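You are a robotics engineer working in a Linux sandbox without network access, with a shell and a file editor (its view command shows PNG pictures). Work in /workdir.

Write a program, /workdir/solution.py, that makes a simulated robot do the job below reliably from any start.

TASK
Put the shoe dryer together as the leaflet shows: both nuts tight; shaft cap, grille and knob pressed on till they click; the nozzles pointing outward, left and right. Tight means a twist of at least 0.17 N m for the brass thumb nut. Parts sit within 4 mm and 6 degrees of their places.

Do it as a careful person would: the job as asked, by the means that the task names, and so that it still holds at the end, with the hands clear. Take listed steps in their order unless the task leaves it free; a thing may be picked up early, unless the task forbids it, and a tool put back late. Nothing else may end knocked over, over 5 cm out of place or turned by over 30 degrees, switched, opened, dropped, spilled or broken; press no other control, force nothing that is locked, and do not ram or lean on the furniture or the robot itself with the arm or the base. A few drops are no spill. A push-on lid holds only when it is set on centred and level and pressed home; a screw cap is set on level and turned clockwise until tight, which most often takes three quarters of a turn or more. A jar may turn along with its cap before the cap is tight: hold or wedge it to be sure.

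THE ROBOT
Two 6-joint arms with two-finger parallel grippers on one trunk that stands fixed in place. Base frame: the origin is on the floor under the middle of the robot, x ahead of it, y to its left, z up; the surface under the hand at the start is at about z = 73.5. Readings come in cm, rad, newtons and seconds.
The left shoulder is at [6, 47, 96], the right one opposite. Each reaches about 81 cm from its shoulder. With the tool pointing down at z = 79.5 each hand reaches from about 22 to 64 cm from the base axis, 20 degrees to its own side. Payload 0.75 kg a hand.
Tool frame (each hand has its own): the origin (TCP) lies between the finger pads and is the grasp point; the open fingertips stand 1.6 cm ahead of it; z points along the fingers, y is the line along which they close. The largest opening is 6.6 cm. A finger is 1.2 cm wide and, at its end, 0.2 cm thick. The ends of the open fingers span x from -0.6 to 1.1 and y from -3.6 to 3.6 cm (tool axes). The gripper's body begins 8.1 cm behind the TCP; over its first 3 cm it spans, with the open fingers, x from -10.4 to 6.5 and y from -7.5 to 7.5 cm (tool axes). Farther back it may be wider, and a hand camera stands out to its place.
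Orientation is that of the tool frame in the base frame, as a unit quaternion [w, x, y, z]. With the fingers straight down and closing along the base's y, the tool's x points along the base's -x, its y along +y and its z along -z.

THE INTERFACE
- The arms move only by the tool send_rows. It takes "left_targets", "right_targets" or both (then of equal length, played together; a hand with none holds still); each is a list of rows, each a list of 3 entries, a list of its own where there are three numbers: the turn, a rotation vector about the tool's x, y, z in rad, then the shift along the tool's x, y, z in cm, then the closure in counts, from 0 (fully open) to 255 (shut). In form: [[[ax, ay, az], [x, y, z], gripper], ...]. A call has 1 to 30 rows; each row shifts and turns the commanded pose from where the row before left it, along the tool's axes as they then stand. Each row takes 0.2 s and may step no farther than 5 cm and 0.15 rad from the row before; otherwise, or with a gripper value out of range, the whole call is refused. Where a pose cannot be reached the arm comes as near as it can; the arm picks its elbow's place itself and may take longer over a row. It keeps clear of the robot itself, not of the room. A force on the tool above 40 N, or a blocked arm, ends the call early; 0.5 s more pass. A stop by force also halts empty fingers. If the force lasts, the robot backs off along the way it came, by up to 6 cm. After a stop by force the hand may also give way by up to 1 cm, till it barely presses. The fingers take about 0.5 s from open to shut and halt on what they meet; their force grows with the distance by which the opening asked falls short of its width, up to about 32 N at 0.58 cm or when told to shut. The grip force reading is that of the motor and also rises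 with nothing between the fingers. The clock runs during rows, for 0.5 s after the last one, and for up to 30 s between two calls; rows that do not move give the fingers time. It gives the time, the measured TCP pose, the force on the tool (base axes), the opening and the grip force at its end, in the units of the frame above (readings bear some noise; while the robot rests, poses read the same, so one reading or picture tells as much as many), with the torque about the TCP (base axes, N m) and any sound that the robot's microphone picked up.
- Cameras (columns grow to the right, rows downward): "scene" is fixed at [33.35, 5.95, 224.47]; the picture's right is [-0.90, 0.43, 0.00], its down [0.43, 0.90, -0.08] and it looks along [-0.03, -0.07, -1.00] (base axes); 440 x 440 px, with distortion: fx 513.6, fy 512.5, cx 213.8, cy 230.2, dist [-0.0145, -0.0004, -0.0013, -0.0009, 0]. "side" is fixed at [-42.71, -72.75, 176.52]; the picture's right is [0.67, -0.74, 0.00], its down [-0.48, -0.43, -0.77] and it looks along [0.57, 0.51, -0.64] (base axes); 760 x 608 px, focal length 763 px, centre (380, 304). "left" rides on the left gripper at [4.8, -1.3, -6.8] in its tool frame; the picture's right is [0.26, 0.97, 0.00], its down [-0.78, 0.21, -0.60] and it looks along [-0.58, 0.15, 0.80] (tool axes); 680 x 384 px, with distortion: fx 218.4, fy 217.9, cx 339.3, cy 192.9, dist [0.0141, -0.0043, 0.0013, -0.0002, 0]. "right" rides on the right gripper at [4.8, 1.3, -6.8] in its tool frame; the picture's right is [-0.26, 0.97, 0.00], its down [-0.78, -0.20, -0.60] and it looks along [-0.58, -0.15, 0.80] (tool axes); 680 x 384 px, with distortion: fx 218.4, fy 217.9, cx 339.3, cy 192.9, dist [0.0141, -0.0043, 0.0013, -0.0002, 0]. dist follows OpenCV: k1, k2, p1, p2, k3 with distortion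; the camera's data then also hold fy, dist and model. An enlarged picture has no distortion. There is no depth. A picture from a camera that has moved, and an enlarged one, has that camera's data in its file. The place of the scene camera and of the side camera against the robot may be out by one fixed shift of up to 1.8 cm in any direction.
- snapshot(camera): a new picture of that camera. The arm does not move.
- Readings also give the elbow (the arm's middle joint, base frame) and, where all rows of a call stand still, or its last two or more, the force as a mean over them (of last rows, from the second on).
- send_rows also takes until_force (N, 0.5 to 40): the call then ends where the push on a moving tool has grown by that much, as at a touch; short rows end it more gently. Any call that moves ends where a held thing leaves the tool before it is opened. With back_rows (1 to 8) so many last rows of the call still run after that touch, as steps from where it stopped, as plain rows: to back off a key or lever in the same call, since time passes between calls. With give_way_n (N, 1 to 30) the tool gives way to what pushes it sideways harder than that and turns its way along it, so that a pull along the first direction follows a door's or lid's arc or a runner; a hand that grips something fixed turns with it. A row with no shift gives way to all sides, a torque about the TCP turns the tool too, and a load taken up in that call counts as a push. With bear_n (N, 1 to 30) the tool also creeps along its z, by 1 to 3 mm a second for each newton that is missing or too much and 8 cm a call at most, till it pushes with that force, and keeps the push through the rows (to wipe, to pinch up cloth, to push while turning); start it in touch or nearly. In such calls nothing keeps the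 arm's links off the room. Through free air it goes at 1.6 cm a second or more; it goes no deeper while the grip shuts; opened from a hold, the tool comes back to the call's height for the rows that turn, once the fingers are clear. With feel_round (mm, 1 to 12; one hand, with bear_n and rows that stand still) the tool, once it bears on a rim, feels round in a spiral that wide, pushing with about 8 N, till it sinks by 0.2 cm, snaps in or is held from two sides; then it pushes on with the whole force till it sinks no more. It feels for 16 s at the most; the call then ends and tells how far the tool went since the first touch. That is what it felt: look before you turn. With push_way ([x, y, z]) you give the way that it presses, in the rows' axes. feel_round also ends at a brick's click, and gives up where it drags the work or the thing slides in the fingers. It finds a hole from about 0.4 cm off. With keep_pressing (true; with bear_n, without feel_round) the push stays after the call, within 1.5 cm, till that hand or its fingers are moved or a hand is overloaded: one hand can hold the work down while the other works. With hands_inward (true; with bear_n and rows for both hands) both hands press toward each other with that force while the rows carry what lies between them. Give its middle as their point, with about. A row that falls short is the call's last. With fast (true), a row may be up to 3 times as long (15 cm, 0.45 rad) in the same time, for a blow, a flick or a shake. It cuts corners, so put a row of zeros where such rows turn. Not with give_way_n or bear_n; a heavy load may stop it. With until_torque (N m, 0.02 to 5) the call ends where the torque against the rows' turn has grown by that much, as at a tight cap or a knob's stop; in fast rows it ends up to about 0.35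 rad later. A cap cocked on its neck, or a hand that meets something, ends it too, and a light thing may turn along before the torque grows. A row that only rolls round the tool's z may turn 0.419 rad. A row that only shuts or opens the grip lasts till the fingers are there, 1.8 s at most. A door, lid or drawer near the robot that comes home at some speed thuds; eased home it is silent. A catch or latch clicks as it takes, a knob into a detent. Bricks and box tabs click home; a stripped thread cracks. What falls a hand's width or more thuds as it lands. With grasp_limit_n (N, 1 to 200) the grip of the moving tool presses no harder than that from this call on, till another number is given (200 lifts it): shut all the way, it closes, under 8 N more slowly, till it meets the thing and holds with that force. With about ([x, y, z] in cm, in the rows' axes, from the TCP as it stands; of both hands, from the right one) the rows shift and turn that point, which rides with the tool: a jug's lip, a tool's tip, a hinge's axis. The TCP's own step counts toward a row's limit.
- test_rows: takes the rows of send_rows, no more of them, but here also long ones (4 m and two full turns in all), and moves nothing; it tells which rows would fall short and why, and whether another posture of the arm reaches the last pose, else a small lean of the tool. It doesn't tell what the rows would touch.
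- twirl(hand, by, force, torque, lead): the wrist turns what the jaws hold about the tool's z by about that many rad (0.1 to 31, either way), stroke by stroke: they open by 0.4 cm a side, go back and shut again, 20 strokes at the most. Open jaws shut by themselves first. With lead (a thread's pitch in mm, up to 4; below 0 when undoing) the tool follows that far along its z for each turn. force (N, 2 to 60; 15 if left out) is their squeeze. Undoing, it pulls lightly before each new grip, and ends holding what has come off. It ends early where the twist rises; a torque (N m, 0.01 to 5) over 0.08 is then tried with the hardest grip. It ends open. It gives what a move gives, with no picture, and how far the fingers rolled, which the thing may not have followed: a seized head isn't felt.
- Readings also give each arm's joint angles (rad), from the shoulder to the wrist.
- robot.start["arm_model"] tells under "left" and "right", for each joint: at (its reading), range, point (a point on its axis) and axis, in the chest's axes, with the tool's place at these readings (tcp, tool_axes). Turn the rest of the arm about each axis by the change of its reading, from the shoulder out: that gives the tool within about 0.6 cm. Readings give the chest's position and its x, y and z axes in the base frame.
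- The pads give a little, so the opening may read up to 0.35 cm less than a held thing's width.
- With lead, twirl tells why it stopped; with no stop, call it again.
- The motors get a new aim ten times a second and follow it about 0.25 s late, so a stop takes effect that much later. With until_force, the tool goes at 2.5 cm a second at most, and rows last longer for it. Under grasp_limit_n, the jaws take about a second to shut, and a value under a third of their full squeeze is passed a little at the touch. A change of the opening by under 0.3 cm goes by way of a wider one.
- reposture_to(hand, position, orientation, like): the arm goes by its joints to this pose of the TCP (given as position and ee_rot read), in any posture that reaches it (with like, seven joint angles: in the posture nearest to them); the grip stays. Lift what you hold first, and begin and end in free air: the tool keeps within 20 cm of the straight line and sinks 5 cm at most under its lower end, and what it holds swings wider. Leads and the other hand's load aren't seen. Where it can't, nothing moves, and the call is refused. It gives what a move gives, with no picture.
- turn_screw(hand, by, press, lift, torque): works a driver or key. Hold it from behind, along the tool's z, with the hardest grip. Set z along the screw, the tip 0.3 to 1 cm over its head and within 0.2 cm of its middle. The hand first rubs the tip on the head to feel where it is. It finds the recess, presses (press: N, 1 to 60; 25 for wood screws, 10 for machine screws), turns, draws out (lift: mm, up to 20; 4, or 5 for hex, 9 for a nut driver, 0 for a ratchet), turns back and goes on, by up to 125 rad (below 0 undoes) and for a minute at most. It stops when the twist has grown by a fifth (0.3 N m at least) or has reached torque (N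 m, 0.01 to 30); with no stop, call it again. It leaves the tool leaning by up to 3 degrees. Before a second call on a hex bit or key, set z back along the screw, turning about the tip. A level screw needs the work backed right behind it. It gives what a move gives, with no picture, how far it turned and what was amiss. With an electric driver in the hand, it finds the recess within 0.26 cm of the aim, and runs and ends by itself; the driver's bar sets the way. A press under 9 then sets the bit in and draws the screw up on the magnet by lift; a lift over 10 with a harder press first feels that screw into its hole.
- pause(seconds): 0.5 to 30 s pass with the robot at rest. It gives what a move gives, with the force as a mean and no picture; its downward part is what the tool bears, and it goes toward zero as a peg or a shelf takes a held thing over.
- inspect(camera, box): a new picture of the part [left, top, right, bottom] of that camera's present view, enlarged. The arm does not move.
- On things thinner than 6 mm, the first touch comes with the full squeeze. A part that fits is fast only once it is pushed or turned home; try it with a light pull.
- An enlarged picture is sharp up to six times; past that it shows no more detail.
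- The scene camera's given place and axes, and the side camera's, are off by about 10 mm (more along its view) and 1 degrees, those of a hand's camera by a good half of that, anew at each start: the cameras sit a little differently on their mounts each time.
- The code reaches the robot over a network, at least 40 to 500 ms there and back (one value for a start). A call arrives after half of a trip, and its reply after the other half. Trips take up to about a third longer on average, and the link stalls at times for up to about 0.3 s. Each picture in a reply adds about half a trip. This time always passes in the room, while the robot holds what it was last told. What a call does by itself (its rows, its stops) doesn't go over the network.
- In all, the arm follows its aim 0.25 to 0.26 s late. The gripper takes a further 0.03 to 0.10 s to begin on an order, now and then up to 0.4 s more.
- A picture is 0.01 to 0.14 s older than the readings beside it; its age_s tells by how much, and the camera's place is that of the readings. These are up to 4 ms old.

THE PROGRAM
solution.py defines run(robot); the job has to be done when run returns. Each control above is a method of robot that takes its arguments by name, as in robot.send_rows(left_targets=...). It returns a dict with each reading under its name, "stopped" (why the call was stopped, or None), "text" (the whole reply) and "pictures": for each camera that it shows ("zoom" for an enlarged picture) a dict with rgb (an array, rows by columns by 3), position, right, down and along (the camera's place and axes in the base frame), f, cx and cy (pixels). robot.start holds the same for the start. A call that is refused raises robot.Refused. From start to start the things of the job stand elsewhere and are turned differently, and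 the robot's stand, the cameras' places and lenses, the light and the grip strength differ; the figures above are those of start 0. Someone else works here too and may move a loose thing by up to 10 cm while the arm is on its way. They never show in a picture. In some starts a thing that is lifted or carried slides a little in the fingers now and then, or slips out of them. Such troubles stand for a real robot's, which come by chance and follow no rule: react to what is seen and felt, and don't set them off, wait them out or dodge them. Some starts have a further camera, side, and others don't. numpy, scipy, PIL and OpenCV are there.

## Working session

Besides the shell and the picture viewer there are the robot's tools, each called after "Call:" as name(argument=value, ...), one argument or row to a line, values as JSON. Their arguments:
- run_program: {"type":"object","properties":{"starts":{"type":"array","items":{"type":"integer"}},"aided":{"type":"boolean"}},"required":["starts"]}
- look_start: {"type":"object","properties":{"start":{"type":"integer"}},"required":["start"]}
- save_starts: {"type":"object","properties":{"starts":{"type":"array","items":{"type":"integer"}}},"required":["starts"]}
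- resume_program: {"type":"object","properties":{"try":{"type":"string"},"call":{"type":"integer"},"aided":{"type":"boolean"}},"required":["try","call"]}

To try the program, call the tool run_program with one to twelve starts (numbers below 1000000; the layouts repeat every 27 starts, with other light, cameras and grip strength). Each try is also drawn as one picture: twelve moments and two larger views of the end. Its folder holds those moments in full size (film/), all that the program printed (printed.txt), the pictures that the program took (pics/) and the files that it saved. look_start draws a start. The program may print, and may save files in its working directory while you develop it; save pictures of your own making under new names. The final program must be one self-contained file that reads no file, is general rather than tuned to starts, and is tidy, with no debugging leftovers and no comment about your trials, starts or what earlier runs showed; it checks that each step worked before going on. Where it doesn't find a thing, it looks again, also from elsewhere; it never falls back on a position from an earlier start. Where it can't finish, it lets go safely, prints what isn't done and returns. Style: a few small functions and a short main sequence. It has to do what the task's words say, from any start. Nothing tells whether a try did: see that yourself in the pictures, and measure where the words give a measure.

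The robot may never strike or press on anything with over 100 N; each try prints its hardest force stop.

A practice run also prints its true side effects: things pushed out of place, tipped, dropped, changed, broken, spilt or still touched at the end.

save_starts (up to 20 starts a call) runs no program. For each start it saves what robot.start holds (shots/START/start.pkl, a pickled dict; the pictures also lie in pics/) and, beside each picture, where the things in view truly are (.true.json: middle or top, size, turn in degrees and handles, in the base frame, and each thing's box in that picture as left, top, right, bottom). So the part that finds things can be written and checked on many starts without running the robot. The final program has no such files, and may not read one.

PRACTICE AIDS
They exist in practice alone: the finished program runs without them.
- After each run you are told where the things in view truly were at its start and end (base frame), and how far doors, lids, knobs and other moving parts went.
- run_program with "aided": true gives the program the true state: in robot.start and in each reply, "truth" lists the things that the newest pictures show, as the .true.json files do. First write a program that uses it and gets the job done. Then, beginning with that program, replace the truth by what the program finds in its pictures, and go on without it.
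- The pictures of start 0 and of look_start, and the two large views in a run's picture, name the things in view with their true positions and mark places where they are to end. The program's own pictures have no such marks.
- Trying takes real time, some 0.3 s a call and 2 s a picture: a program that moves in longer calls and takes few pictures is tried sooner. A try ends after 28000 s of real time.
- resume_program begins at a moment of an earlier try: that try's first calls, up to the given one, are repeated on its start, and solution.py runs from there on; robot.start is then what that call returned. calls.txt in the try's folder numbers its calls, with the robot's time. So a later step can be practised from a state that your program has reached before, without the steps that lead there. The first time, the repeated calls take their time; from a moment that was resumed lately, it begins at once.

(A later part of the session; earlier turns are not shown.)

View /workdir/v/a.png

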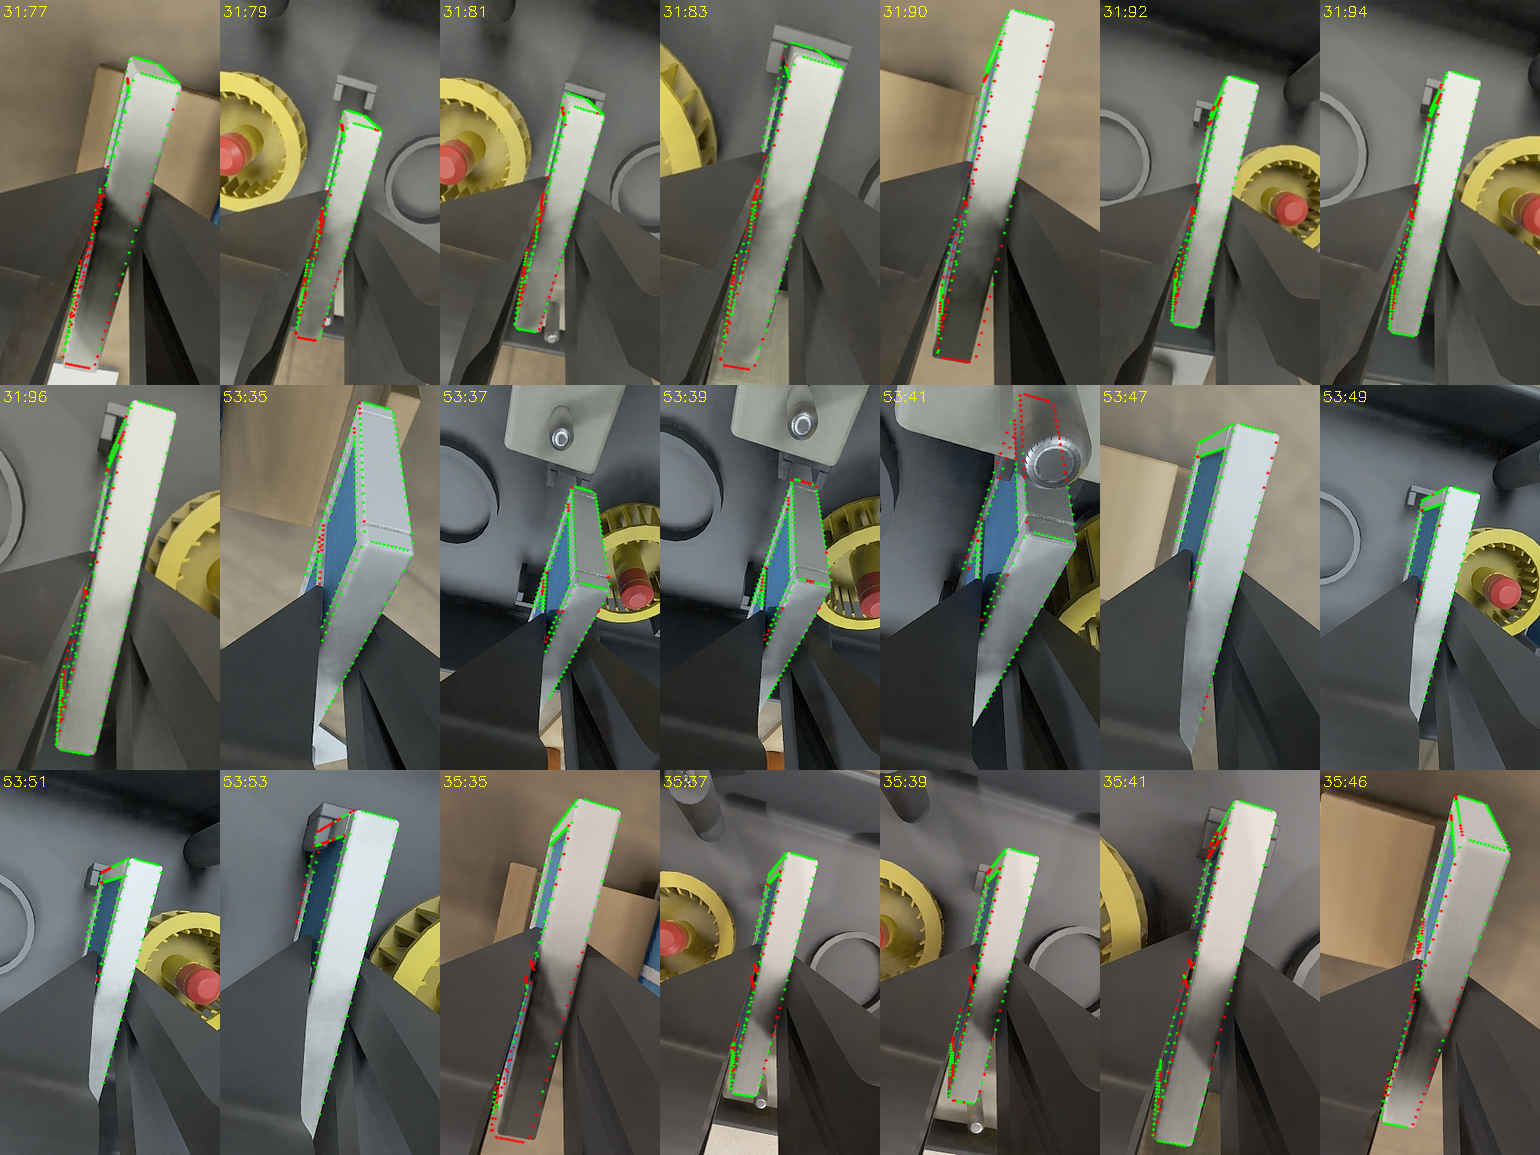

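```bash
cd /workdir && cat > t32.py <<'E'
import sys,glob,re,collections,numpy as np
np.set_printoptions(precision=2,suppress=True,linewidth=200)
num=lambda s:[float(x) for x in re.findall(r'-?\d+\.?\d*(?:e-?\d+)?',s)]
runs=[]; H=[]; S=collections.defaultdict(list); IN=collections.defaultdict(list)
for f in sorted(sum((glob.glob(f'runs/{a}*/log.txt') for a in sys.argv[1:]),[])):
    kind=None
    for l in open(f):
        if l.startswith('MOVE'): kind=re.match(r'MOVE (.*?) (left|right)',l)[1]
        if re.match(r'      (\d+) \[',l):
            v=num(l)
            if v[0]==0: runs.append((f[5:17],kind,[]))
            runs[-1][2].append(v)
        if l.startswith('  housing'): H.append(num(l)[:2]+[kind])
        if l.startswith('  seat'): S[kind].append(num(l)[:2])
        if l.startswith('   in '): IN[kind].append(num(l)[2])
free=[];lat=[];dz=[]
for f,k,r in runs:
    r=np.array(r); push=r[:,6]-r[0,6]
    free+=list(push[1:][r[1:,3]>.4]); 
    m=(r[:,3]>.15)&(r[:,0]>2); lat+=list(np.hypot(r[m,1],r[m,2])); dz+=list(np.diff(r[:,3])[r[1:,3]>.15])
print('free push',len(free),np.percentile(free,[1,10,50,90,97,100]))
print('lateral',np.percentile(lat,[10,50,75,90,100]),'dz',np.percentile(dz,[0,3,10,50,90,100]))
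print('start',np.percentile([r[0][3] for _,_,r in runs],[0,3,10,50,90,100]),np.percentile([np.hypot(*r[0][1:3]) for _,_,r in runs],[10,50,90,100]))
print('calm',np.percentile([r[0][6] for _,_,r in runs],[0,10,50,90,100]))
C=collections.defaultdict(list)
for f,k,r in runs:
    r=np.array(r); push=r[:,6]-r[0,6]
    if (push>5).any(): C[k].append(r[np.argmax(push>5),3])
for k in C: print('touch height',k,np.array(C[k]),'| in',np.array(IN[k]))
print('housing low',[(h[0],int(h[1]),h[2]) for h in H if h[0]<.42 and h[1]>=100],len(H))
for k in S: print('seat',k,[(a,int(b)) for a,b in S[k] if a<.45],len(S[k]))
E
python t32.py 020 021 022
```

```text
free push 513 [-3.78 -0.7   1.5   8.4   9.96 15.2 ]
lateral [0.04 0.11 0.19 0.26 1.02] dz [-1.21 -0.42 -0.25 -0.01  0.02  0.6 ]
start [-0.21  0.2   0.4   0.73  1.3   2.85] [0.06 0.2  0.41 1.17]
calm [-2.4 -1.   0.9  1.9 10.2]
touch height nut [-0.09 -0.22  0.66  0.66  0.66 -0.01  0.   -0.02  0.    0.01] | in [0.7  0.86 0.7  0.64 0.72 0.66]
touch height knob [-0.03 -0.23 -0.12 -0.21 -0.12 -0.02] | in []
touch height nozzle [-0.12 -0.14 -0.29 -0.05 -0.18 -0.18 -0.29 -0.09] | in [-0.1  -0.06 -0.07 -0.06  0.09  2.   -0.04 -0.03  0.15 -0.06  0.03  0.09  0.03  0.03]
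touch height grille [ 0.26  0.26  0.26  0.27  0.23  0.26  0.23  0.25  0.27 -0.3 ] | in []
touch height long tube [-0.02  0.   -0.01 -0.15] | in [ 0.02 -0.07 -0.15  0.01  0.04 -0.09]
touch height short tube [-0.24] | in [-0.07 -0.17  0.04  0.09  0.09 -0.03]
touch height cap [-0.15 -0.14] | in []
touch height filter [-0.03 -0.04 -0.26  0.64  1.04  1.85 -0.37  1.68  0.12  2.9  -0.25  0.37 -0.4 ] | in [ 0.01  0.34  0.06  0.22  2.49  0.2   0.13  2.34  1.63  1.9   1.24  2.37  0.09 -0.04]
touch height fan [0.02] | in [-0.02  0.05  0.04 -0.04 -0.03 -0.07]
housing low [(0.25, 495, 'grille'), (0.21, 298, 'grille'), (0.19, 284, 'grille'), (0.33, 242, 'knob'), (0.15, 417, 'lid'), (0.09, 658, 'lid'), (0.37, 400, 'nut'), (0.39, 381, 'pot'), (0.37, 324, 'lid'), (0.31, 429, 'cap'), (0.3, 421, 'cap'), (0.24, 371, 'cap'), (0.27, 448, 'filter'), (0.2, 423, 'filter'), (0.38, 243, 'filter'), (0.33, 348, 'filter'), (0.4, 327, 'filter'), (0.19, 925, 'filter'), (0.18, 925, 'filter'), (0.09, 116, 'lid'), (0.21, 329, 'lid')] 340
seat lid [(0.0, 0), (0.0, 0), (0.0, 0), (0.0, 0), (0.0, 0), (0.0, 0), (0.0, 0), (0.0, 0), (0.0, 0), (0.0, 0), (0.0, 0), (0.0, 0), (0.0, 0), (0.0, 0), (0.0, 0)] 18
seat nut [(0.0, 0)] 29
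seat grille [(0.05, 422), (0.09, 33), (0.04, 228), (0.1, 29), (0.04, 218), (0.18, 8), (0.07, 88), (0.0, 0), (0.08, 127), (0.16, 10), (0.08, 160), (0.2, 11), (0.06, 70), (0.12, 10), (0.07, 103), (0.04, 47), (0.08, 130), (0.06, 39), (0.4, 80)] 28
seat knob [(0.44, 138), (0.31, 96), (0.23, 46), (0.24, 48), (0.41, 125), (0.4, 80), (0.41, 107)] 18
seat long tube [(0.0, 0), (0.0, 0), (0.0, 0), (0.4, 149), (0.44, 135), (0.42, 137)] 33
seat short tube [(0.32, 301), (0.38, 292), (0.41, 239), (0.37, 143), (0.35, 131)] 30
seat nozzle [(0.0, 0), (0.0, 0), (0.0, 0), (0.0, 0), (0.0, 0), (0.0, 0), (0.0, 0), (0.0, 0), (0.0, 0), (0.0, 0), (0.0, 0), (0.0, 0)] 63
seat fan [] 12
seat cap [(0.44, 106), (0.09, 302), (0.1, 115), (0.09, 268), (0.08, 251), (0.11, 199), (0.11, 133)] 18
seat filter [(0.41, 324), (0.37, 238), (0.07, 420), (0.07, 400), (0.38, 227), (0.33, 235), (0.35, 341), (0.38, 327), (0.4, 288), (0.41, 302), (0.39, 315)] 38
seat pot [(0.44, 144), (0.44, 71)] 13
```

```bash
cd /workdir && rm -f v/a.png; python - <<'E'
import cv2,numpy as np,glob
def g(s,c): 
    im=cv2.imread(glob.glob(f'shots/{s}/pics/000_{c}.png')[0] if isinstance(s,int) else f'{s}/pics/000_{c}.png'); im=cv2.resize(im,(int(im.shape[1]*400/im.shape[0]),400),interpolation=cv2.INTER_AREA); cv2.putText(im,f'{s}'[-7:]+c,(4,18),0,.6,(0,255,255),2); return im
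a=np.hstack([g(103,'scene'),g(21,'scene'),g(22,'scene'),g('runs/022_start27','scene')]); b=np.hstack([g(123,'side'),g(107,'side'),g(119,'side')])
cv2.imwrite('v/a.png',np.vstack([a,np.pad(b,((0,0),(0,a.shape[1]-b.shape[1]),(0,0)))]))
E
```

```text
(no output)
```

View /workdir/v/a.png

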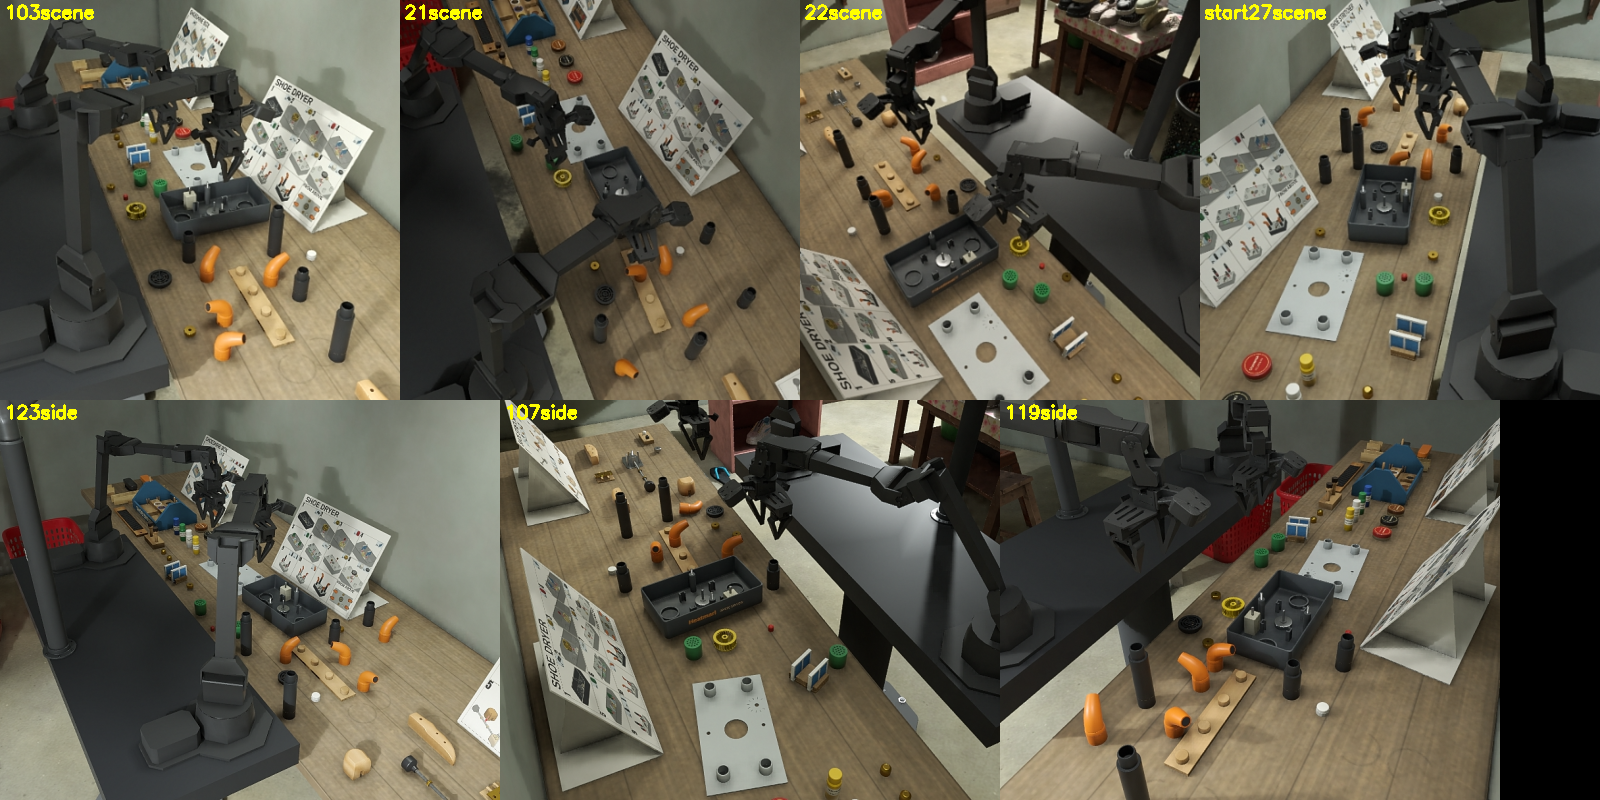

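```bash
cd /workdir && wc -l src/*.py && cat src/a_geom.py src/d_chain.py src/e_arm.py
```

```text
   242 src/a_geom.py
   142 src/b_models.py
   187 src/c_track.py
   155 src/d_chain.py
   187 src/e_arm.py
   203 src/f_find.py
   149 src/g_plan.py
   277 src/h_bench.py
   221 src/i_cell.py
   287 src/j_hands.py
   153 src/k_job.py
  2203 total
import collections
import functools
import itertools
import math
import re

import cv2
import numpy as np
from scipy.interpolate import CubicSpline
from scipy.spatial import ConvexHull
from scipy.spatial.transform import Rotation

TABLE = 73.5
UP = np.array([0.0, 0.0, 1.0])
DEG = math.pi / 180
inv = np.linalg.inv
norm = np.linalg.norm


# ---------------------------------------------------------------- poses

def pose(place=(0, 0, 0), axes=None):
    T = np.eye(4)
    T[:3, 3] = place
    if axes is not None:
        T[:3, :3] = axes
    return T


def turn(vector):
    return cv2.Rodrigues(np.array(vector, float))[0]


def turn_of(axes):
    return Rotation.from_matrix(axes).as_rotvec()


def cross(a, b):
    return a[..., [1, 2, 0]] * b[..., [2, 0, 1]] - a[..., [2, 0, 1]] * b[..., [1, 2, 0]]


def flat(x, y, z, yaw=0.0):
    return pose((x, y, z), turn((0, 0, yaw)))


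def yaw_of(T):
    return math.atan2(T[1, 0] - T[0, 1], T[0, 0] + T[1, 1])


def wrap(angle):
    return (angle + math.pi) % (2 * math.pi) - math.pi


def unit(v):
    return v / np.maximum(norm(v, axis=-1, keepdims=True), 1e-9)


def carry(T, points):
    return np.asarray(points, float) @ T[:3, :3].T + T[:3, 3]


def shifted(T, shift):
    return pose(T[:3, 3] + shift, T[:3, :3])


def nudged(T, step, pivot):
    """T shifted by step[:3] and turned by step[3:] about pivot."""
    R = turn(step[3:])
    return pose(pivot + step[:3] + R @ (T[:3, 3] - pivot), R @ T[:3, :3])


def offset(T, start, point=(0, 0, 0)):
    """Shift of a body point and turn that lead from start to T."""
    return np.r_[carry(T, point) - carry(start, point), turn_of(T[:3, :3] @ start[:3, :3].T)]


def between(a, b):
    """The shortest turn from direction a to direction b."""
    axis = cross(a, b)
    return turn(unit(axis) * math.atan2(norm(axis), np.dot(a, b)))


def angle_between(a, b):
    return math.atan2(norm(cross(a, b)), np.dot(a, b))


# ---------------------------------------------------------------- shapes

class Hull:
    """A convex solid."""

    def __init__(self, corners, planes=None):
        if planes is None:
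            hull = ConvexHull(corners)
            corners = hull.points[hull.vertices]
            planes = np.unique(hull.equations.round(5), axis=0)
        self.corners, self.planes = corners, planes
        self.middle = corners.mean(0)
        self.radius = norm(corners - self.middle, axis=1).max()

    def moved(self, T):
        normals = self.planes[:, :3] @ T[:3, :3].T
        return Hull(carry(T, self.corners), np.c_[normals, self.planes[:, 3] - normals @ T[:3, 3]])

    def gap(self, points):
        return (points @ self.planes[:, :3].T + self.planes[:, 3]).max(-1)

    def hides(self, points, eye, skin=0.04):
        rays = eye - points
        along = np.clip(((self.middle - points) * rays).sum(1) / (rays * rays).sum(1), 0, 1)
        hidden = norm(points + along[:, None] * rays - self.middle, axis=1) < self.radius
        if hidden.any():
            height = points[hidden] @ self.planes[:, :3].T + self.planes[:, 3] + skin
            rate = rays[hidden] @ self.planes[:, :3].T
            cut = -height / np.where(abs(rate) < 1e-9, 1e-9, rate)
            enter = np.where(rate < 0, cut, 0).max(1)
            hidden[hidden] = np.maximum(enter, 0) < np.where(rate >= 0, cut, 1).min(1)
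        return hidden


class Shape:
    """What a thing shows: sharp edges (point, tangent, shade), round sections whose
    outline depends on the view (centre, axis, shade, radius, taper) and solid hulls.
    Shade is 1 where the inner (left) side is the lighter one, -1 the darker, 0 either."""

    def __init__(self, edges=(), sections=(), hulls=()):
        self.edges = np.reshape(edges, (-1, 7))
        self.sections = np.reshape(sections, (-1, 9))
        self.hulls = list(hulls)

    def __add__(self, other):
        return Shape(np.r_[self.edges, other.edges], np.r_[self.sections, other.sections],
                     self.hulls + other.hulls)

    def moved(self, T):
        def move(rows):
            return np.c_[carry(T, rows[:, :3]), rows[:, 3:6] @ T[:3, :3].T, rows[:, 6:]]
        return Shape(move(self.edges), move(self.sections), [h.moved(T) for h in self.hulls])

    def at(self, *places):
        return sum((self.moved(flat(*p)) for p in places), Shape())

    def corners(self):
        return np.concatenate([h.corners for h in self.hulls] or [self.edges[:, :3]])

    def middle(self):
        return (self.corners.min(0) + self.corners.max(0)) / 2

    def radius(self):
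        return norm(self.corners - self.middle, axis=1).max()

    def body(self):
        """Points spread through the inside."""
        points = np.random.default_rng(0).uniform(self.corners.min(0), self.corners.max(0), (1000, 3))
        return points[np.min([h.gap(points) for h in self.hulls], 0) < -0.08][:40]

    def contours(self, eye):
        """Points and tangents of all edges and outlines, as seen from eye."""
        centre, axis, shade, radius, taper = np.split(self.sections, [3, 6, 7, 8], axis=1)
        rise = ((eye - centre) * axis).sum(1, keepdims=True)
        across = eye - centre - rise * axis
        cos = (radius + taper * rise) / np.maximum(norm(across, axis=1, keepdims=True), 1e-6)
        sin = np.sqrt(np.clip(1 - cos ** 2, 0, 1))
        rows = [self.edges]
        for side in (-1, 1):
            out = cos * unit(across) + side * sin * cross(axis, unit(across))
            point = centre + radius * out
            tangent = unit(cross(eye - point, out - taper * axis))
            rows.append(np.c_[point, tangent, shade][abs(cos[:, 0]) < 0.97])
        return np.concatenate(rows)


def circle(radius, z, shade=0, count=None):
    a = np.linspace(0, 2 * math.pi, count or 16 + 12 * round(radius * 2), endpoint=False)
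    return Shape([(radius * math.cos(t), radius * math.sin(t), z, -math.sin(t), math.cos(t), 0, shade) for t in a])


def path(points, shade=0, spacing=0.25):
    shape = Shape()
    for a, b in itertools.pairwise(np.array(points, float)):
        count = max(1, round(norm(b - a) / spacing))
        shape += Shape([(*(a + (k + 0.5) / count * (b - a)), *unit(b - a), shade) for k in range(count)])
    return shape


def rectangle(x, y, z, shade=0, corner=0.0, spacing=0.25):
    """The level outline from -x to x and -y to y, its corners rounded."""
    angles = np.linspace(0, math.pi / 2, 4 if corner else 1)
    points = [(a * (x - corner) + corner * math.cos(t), b * (y - corner) + corner * math.sin(t), z)
              for k, (a, b) in enumerate([(1, 1), (-1, 1), (-1, -1), (1, -1)]) for t in angles + k * math.pi / 2]
    return path(points + points[:1], shade, spacing)


def solid(*spans):
    return Shape(hulls=[Hull(np.array(list(itertools.product(*spans)), float))])


def block(x, y, low, high, shade=0, spacing=0.25):
    shape = solid((-x, x), (-y, y), (low, high)) + rectangle(x, y, high, shade, 0, spacing)
    for a, b in itertools.product((-x, x), (-y, y)):
        shape += path([(a, b, low), (a, b, high)], 0, spacing)
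    return shape


def cone(r0, z0, r1, z1, shade=0, spacing=0.2):
    count = max(1, round((z1 - z0) / spacing))
    steps = (np.arange(count) + 0.5) / count
    sections = [(0, 0, z0 + s * (z1 - z0), 0, 0, 1, shade, r0 + s * (r1 - r0), (r1 - r0) / (z1 - z0)) for s in steps]
    corners = np.r_[circle(r0, z0, 0, 14).edges, circle(r1, z1, 0, 14).edges][:, :3]
    return Shape(sections=sections, hulls=[Hull(corners)])


def rod(radius, low, high, shade=0, spacing=0.2):
    return cone(radius, low, radius, high, shade, spacing)


def ring(inner, outer, z):
    """A level ring that is lighter than what lies beside it."""
    return circle(inner, z, -1) + circle(outer, z, 1)


def bead(edges, radius, shade=0):
    """A rounded edge whose middle line runs along the given edges."""
    rows = edges.edges
    return Shape(sections=np.c_[rows[:, :6], np.tile((shade, radius, 0), (len(rows), 1))])


def horn(knots, count=28):
    """A bent pipe through the knots (x, z, radius); also the pose of its mouth."""
    curve = CubicSpline(np.linspace(0, 1, len(knots)), knots)
    steps = np.linspace(0, 1, count + 1)
    sections, frames = [], []
    for (x, z, r), (dx, dz, dr) in zip(curve(steps), curve(steps, 1)):
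        frames.append(pose((x, 0, z), turn((0, math.atan2(dx, dz), 0))))
        sections.append((x, 0, z, *frames[-1][:3, 2], 0, r, dr / math.hypot(dx, dz)))
    rims = [circle(s[7] - 0.02, 0, 0, 12).moved(T).edges[:, :3] for s, T in zip(sections, frames)]
    hulls = [Hull(np.r_[a, b]) for a, b in itertools.pairwise(rims[::4])]
    return Shape(sections=sections, hulls=hulls), frames[-1]


# ---------------------------------------------------------------- kinematics and calibration

SIDES = ("left", "right")
REACH = 59.9
JOINTS_LOW = np.array([-1.9, -1.2, 0, -2.0, 0.18, -2.85])
JOINTS_HIGH = np.array([1.9, 1.205, 2.85, 2.0, 2.08, 2.85])


def about_y(a):
    c, s = math.cos(a), math.sin(a)
    return np.array([[c, 0, s], [0, 1, 0], [-s, 0, c]])


def about_z(a):
    c, s = math.cos(a), math.sin(a)
    return np.array([[c, -s, 0], [s, c, 0], [0, 0, 1]])


def camera_pose(picture):
    u, _, v = np.linalg.svd(np.c_[picture["right"], picture["down"], picture["along"]])
    return pose(picture["position"], u @ v)


def read_pose(reply, side):
    w, x, y, z = reply[side + "_ee_rot"]
    return pose(reply[side + "_position"], Rotation.from_quat([x, y, z, w]).as_matrix())


class Chain:
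    """One arm's geometry, in the angles swing, shoulder, elbow, roll, pitch and spin."""

    def __init__(self, start, side):
        model = start["arm_model"][side]
        _, shoulder, _, elbow, _, wrist, _ = np.array(model["point"])
        self.shoulder = shoulder + start["chest position"]
        self.upper, self.lower, self.hand = norm(elbow - shoulder), norm(wrist - elbow), norm(model["tcp"] - wrist)
        self.bend = angle_between(UP, elbow - shoulder) - model["at"][1]

    def links(self, q):
        """Elbow, wrist and tool pose."""
        swing = about_z(q[0])
        elbow = self.shoulder + self.upper * (swing @ about_y(q[1] + self.bend))[:, 2]
        forearm = swing @ about_y(q[1] + q[2])
        wrist = elbow + self.lower * forearm[:, 2]
        axes = forearm @ about_z(q[3]) @ about_y(q[4]) @ about_z(q[5])
        return elbow, wrist, pose(wrist + self.hand * axes[:, 2], axes)

    def tool(self, q):
        return self.links(q)[2]

    def levers(self, q, point):
        """How a point of the tool moves with each joint."""
        return np.array([carry(self.tool(q + d), point) - carry(self.tool(q), point) for d in np.eye(6) * 1e-5]) / 1e-5

    def wrist(self, T):
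        """Where the wrist is from the shoulder; like joints, it takes one pose or many."""
        return T[..., :3, 3] - self.hand * T[..., :3, 2] - self.shoulder

    def joints(self, T):
        x, y, z = np.moveaxis(self.wrist(T), -1, 0)
        square = x * x + y * y + z * z - self.upper ** 2 - self.lower ** 2
        knee = np.arccos(np.clip(square / (2 * self.upper * self.lower), -1, 1))
        lift = np.arctan2(self.lower * np.sin(knee), self.upper + self.lower * np.cos(knee))
        swing, upper = np.arctan2(y, x), np.arctan2(np.hypot(x, y), z) - lift
        c, s, down, out = np.cos(swing), np.sin(swing), np.cos(upper + knee), np.sin(upper + knee)
        forearm = np.stack([c * down, s * down, -out, -s, c, 0 * c, c * out, s * out, down], -1)
        M = forearm.reshape(*np.shape(c), 3, 3) @ T[..., :3, :3]
        return np.stack([swing, upper - self.bend, knee + self.bend, np.arctan2(M[..., 1, 2], M[..., 0, 2]),
                         np.arccos(np.clip(M[..., 2, 2], -1, 1)), np.arctan2(M[..., 2, 1], -M[..., 2, 0])], -1)

    def forearm(self, T):
        """Points along the underside of the forearm."""
        q = self.joints(T)
        swing, drop = q[..., None, 0], q[..., None, 1] + self.bend
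        elbow = self.upper * np.stack([np.cos(swing) * np.sin(drop), np.sin(swing) * np.sin(drop), np.cos(drop)], -1)
        return self.shoulder - 4 * UP + elbow + np.linspace(0, 1, 7)[:, None] * (self.wrist(T)[..., None, :] - elbow)

    def strain(self, T):
        """How awkward a pose is for the arm: infinite where it is out of reach."""
        q, far = self.joints(T), norm(self.wrist(T), axis=-1)
        room = np.minimum(q - JOINTS_LOW, JOINTS_HIGH - q).min(-1)
        cost = 0.6 * np.maximum(far - 57, 0) + 0.1 * np.maximum(25 - far, 0)
        cost += 6 * np.maximum(0.3 - room, 0) + 60 * np.maximum(0.05 - room, 0)
        return np.where((room > 0) & (far < REACH), cost, np.inf)


class Calibration:
    """A Kalman filter for the joints' errors, the cameras' mounts and the housing's place."""

    SLOTS = {"left": 0, "right": 15, "scene": 30, "side": 36, "housing": 42}

    def __init__(self, start):
        self.chains = {side: Chain(start, side) for side in SIDES}
        self.mounts = {name: camera_pose(picture) for name, picture in start["pictures"].items()}
        for side in SIDES:
            self.mounts[side] = inv(read_pose(start, side)) @ self.mounts[side]
        arm = np.r_[[0.4] * 3, np.array([0.7] * 3 + [0.6, 0.5, 0.5, 3, 3, 3, 0.4, 0.4, 0.4]) * DEG]
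        fixed = [1.2] * 3 + [1.2 * DEG] * 3
        self.state, self.cover = np.zeros(45), np.diag(np.r_[arm, arm, fixed, fixed, 9, 9, 1] ** 2)

    def errors(self, side, q, state=None):
        """How far the joints truly lie from their readings: zero errors and sag."""
        x = (self.state if state is None else state)[self.SLOTS[side] + 6:]
        pitch = q[1] + q[2]
        sag = (0, x[6] * math.sin(q[1] + 0.2), x[7] * math.sin(pitch), 0, x[8] * math.sin(pitch + q[4]), 0)
        return x[:6] + sag

    def mount(self, name, state=None):
        x = (self.state if state is None else state)[self.SLOTS[name]:]
        return self.mounts[name] @ pose(x[:3], turn(x[3:6]))

    def camera(self, name, q=None, state=None):
        if name not in SIDES:
            return self.mount(name, state)
        return self.chains[name].tool(q + self.errors(name, q, state)) @ self.mount(name, state)

    def housing(self, state=None):
        x, y, yaw = (self.state if state is None else state)[-3:]
        return flat(x, y, TABLE + FEET, yaw)

    def doubt_housing(self, shift, yaw, T=None):
        if T is not None:
            self.state[-3:] = *T[:2, 3], yaw_of(T)
        self.cover[-3:, -3:] += np.diag([shift ** 2, shift ** 2, yaw ** 2])

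    def update(self, miss, cover, most=np.inf):
        """Take in a measurement whose miss(state) should be zero, unless it is too unlikely."""
        x = self.state.copy()
        for _ in range(2):
            here = miss(x)
            J = np.array([miss(x + d) - here for d in np.eye(len(x)) * 1e-5]).T / 1e-5
            news, spread = J @ (x - self.state) - here, J @ self.cover @ J.T + cover
            surprise = math.sqrt(news @ np.linalg.solve(spread, news))
            gain = self.cover @ J.T @ inv(spread + cover * max(0, surprise - 3.5) ** 2)
            x = self.state + gain @ news
        if surprise < most:
            self.state, self.cover = x, self.cover - gain @ J @ self.cover
        return surprise < most

    def see_housing(self, name, q, view, fit):
        """Take in a sighting of the housing; one that does not fit means that it has slid."""
        def miss(x):
            return offset(self.camera(name, q, x) @ inv(view.camera) @ fit.T, self.housing(x), fit.middle)

        cover = 4 * fit.cover + inv(doubt(0.04, 0.12))
        if not self.update(miss, cover, 4):
            self.doubt_housing(1.0, 3 * DEG)
            self.update(miss, cover)

    def see_fingers(self, side, view, fit):
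        seen = inv(view.camera) @ fit.T
        self.update(lambda x: offset(self.mount(side, x) @ seen, np.eye(4), fit.middle),
                    4 * fit.cover + inv(doubt(0.02, 0.15)))


# ---------------------------------------------------------------- moving and looking

OPEN = 6.6
STIFFNESS = np.array([300, 320, 170, 65, 65, 65]) * 100
STRIDE = np.array([3.5, 3.5, 4, 4, 4, 5.5]) * DEG


class Trouble(Exception):
    """A step that did not work out; lost is a thing whose place is no longer known."""

    def __init__(self, text, lost=None):
        super().__init__(text)
        self.lost = lost


def closure_for(width):
    return round(255 * float(np.clip(1 - width / OPEN, 0, 1)))


def steps_between(a, b, size):
    count = max(1, math.ceil(np.max(np.abs(b - a) / size)))
    return [a + (b - a) * k / count for k in range(1, count + 1)]


def line(start, end, spacing):
    step = offset(end, start)
    count = max(1, math.ceil(norm(step[:3]) / spacing), math.ceil(norm(step[3:]) / 0.1))
    return [nudged(start, step * k / count, start[:3, 3]) for k in range(1, count + 1)]


def zoom_box(view, middle, radius):
    """The part of a view that holds a ball, or None where enlarging gains little."""
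    half = max(radius * view.f / max(view.local(middle)[2], 1), view.size[1] / 12) * view.size / view.size[1]
    if half[1] > 0.4 * view.size[1]:
        return None
    at = np.clip(view.pixels(middle), half, view.size - 1 - half)
    return [int(v) for v in np.round(np.r_[at - half, at + half])]


class Arm:
    """One arm. Poses given to it and by it are true ones; joint angles are as read."""

    def __init__(self, robot, side, calibration):
        self.robot, self.side, self.calibration = robot, side, calibration
        self.chain, self.lens = calibration.chains[side], robot.start["pictures"][side]
        self.lag, self.stiction = np.zeros(6), np.array([0.13, 1.2, 0.3, 0.15, 0.22, 0.15]) * DEG
        self.closure, self.load, self.held, self.snapped = 0, None, None, False
        self.note(robot.start)

    def note(self, reply):
        self.reply = reply
        self.q = self.chain.joints(read_pose(reply, self.side))
        self.width = reply[self.side + "_grip_width"]
        self.force = np.array(reply[self.side + "_contact_force"])
        self.snapped |= bool(re.search("heard:.*(snap|click)", reply["text"]))
        if self.load:
            self.load.T = self.tool() @ self.held

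    def tool(self, q=None):
        q = self.q if q is None else q
        return self.chain.tool(q + self.calibration.errors(self.side, q))

    def joints_for(self, T):
        q = self.chain.joints(T)
        return q - self.calibration.errors(self.side, q)

    def send(self, aims, **options):
        """Send the commanded poses that follow the present one as rows."""
        rows, last = [], self.chain.tool(self.q + self.lag)
        for aim in aims:
            for T in line(last, aim, 4.5):
                step, last = inv(last) @ T, T
                rows.append([turn_of(step[:3, :3]).tolist(), step[:3, 3].tolist(), self.closure])
        for k in range(0, len(rows), 30):
            if self.play_rows(rows[k:k + 30], **options):
                break
        return self.reply["stopped"]

    def play_rows(self, rows, **options):
        self.note(self.robot.send_rows(**{self.side + "_targets": rows}, **options))
        if self.load and self.width < 0.7 * GRIPS[self.load.kind].width - 0.4:
            thing, self.load, self.lag = self.load, None, np.zeros(6)
            raise Trouble(f"the {thing.kind} is not in the fingers", thing)
        return self.reply["stopped"]

    def spin(self, angle, **options):
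        """Turn the last joint alone."""
        count = math.ceil(abs(angle) / 0.4) or 1
        return self.play_rows([[[0, 0, angle / count], [0, 0, 0], self.closure]] * count, **options)

    def play(self, q):
        """How far each joint's aim has to lead before friction lets it follow."""
        lever = norm(self.chain.links(q)[1][:2] - self.chain.shoulder[:2])
        return self.stiction * (1, 0.23 + 0.0154 * lever, 1, 1, 1, 1)

    def follow(self, path, **options):
        """Go through these joint angles, leading each joint by its play."""
        lag, last, run, aims = self.lag, self.q, np.zeros(6), [self.chain.tool(self.q + self.lag)]
        for q in path:
            run, play = np.where(run * (q - last) >= 0, run, 0) + q - last, self.play(q)
            lag = lag.clip(-play, play)
            lag = lag + (np.sign(run) * play - lag) * np.clip(abs(run) / (0.12 * DEG) - 0.3, 0, 1)
            aims.append(self.chain.tool(q + lag))
            last = q
        stopped = self.send(aims[1:], **options)
        if stopped:
            way = unit(aims[-1][:3, 3] - aims[-2][:3, 3])
            here = self.chain.tool(self.q)[:3, 3]
            aim = min(aims[1:], key=lambda T: norm(T[:3, 3] - here))
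            self.lag = self.chain.joints(shifted(aim, way * (way @ (here - aim[:3, 3])))) - self.q
        else:
            reversed_ = (abs(run) > 1.5 * DEG) & (self.lag * np.sign(run) < -0.6 * play)
            self.stiction += 0.15 * reversed_ * np.clip((last - self.q) * np.sign(run), -self.stiction, 0.5 * DEG)
            self.lag = np.where(abs(run) > DEG, lag, np.clip(last + lag - self.q, -play, play))
        return stopped

    def lead(self, change):
        """Change the joints' aims by this much."""
        aim = self.q + self.lag + change
        self.send([self.chain.tool(aim)])
        self.lag = aim - self.q

    def nudge(self, step, pivot):
        self.lead(self.joints_for(nudged(self.tool(), step, pivot)) - self.joints_for(self.tool()))

    def bear(self, force, point):
        """One step toward bearing on a point of the tool with this force and no other."""
        self.lead(0.7 * self.chain.levers(self.q, point) @ (self.force - force) / STIFFNESS)

    def relax(self):
        self.lead(-self.lag)

    def glide(self, T, spacing=2.0, **options):
        return self.follow([self.joints_for(P) for P in line(self.tool(), T, spacing)], **options)

    def swing(self, T):
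        return self.follow(steps_between(self.q, self.joints_for(T), STRIDE))

    def ease(self, T, force):
        """Go straight to T unless something holds the tool back; tell how far is left."""
        for _ in range(4):
            before = norm((T - self.tool())[:3, 3])
            stopped = self.glide(T, 0.5, until_force=force)
            left = norm((T - self.tool())[:3, 3])
            print("   ease", round(before, 2), "left", round(left, 2), self.force, str(stopped)[:40])  #dbg
            if left < 0.2 or stopped and before - left < 0.25:
                break
        return left

    def grip(self, width):
        self.closure = closure_for(width)
        self.play_rows([[[0, 0, 0], [0, 0, 0], self.closure]] * 2)

    def hulls(self):
        """Solids that stand for the hand and the arm."""
        elbow, wrist, _ = self.chain.links(self.q)
        hulls = [hull.moved(self.tool()) for hull in finger_hulls(self.width, 0.5) + PALM_HULLS]
        for a, b in ((self.chain.shoulder, elbow), (elbow, wrist)):
            hulls += rod(5, -4, norm(b - a) + 4).moved(pose(a, between(UP, b - a))).hulls
        return hulls

    def camera(self):
        return self.calibration.camera(self.side, self.q)

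    def look(self, middle=None, radius=None, kind=View):
        """The hand camera's whole view, or the enlarged part round a ball."""
        height, width = self.lens["rgb"].shape[:2]
        box = None if middle is None else zoom_box(Lens(self.lens, self.camera()), middle, radius)
        picture = self.robot.inspect(camera=self.side, box=box or [0, 0, width, height])["pictures"]["zoom"]
        fingers = finger_hulls(self.width + 0.3 * bool(self.load), 0.1)
        return kind(picture, self.camera(), [hull.moved(self.tool()) for hull in fingers])

    def find_fingers(self):
        """Measure how the camera sits on the hand."""
        for radius, reach, depths in ((99, 1.5, np.arange(-3, 4) * 0.5), (3.5, 0.2, [0])):
            shape, tool = finger_edges(self.width), self.tool()
            view = self.look(carry(tool, (0, 0, 1)), radius)
            view.blockers = []
            fits = [locate(shape, [view], shifted(tool, d * view.camera[:3, 2]), doubt(0.6, 0.8), reach) for d in depths]
            fit = refine(shape, [view], max(fits, key=lambda f: f.score).T, tool, doubt(0.6, 0.8))
            print(self.side, "fingers", round(fit.score, 2), offset(fit.T, tool, (0, 0, 1.6))[:3])  #dbg
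            if fit.score < 0.66:
                return False
            self.calibration.see_fingers(self.side, view, fit)
        return True
```

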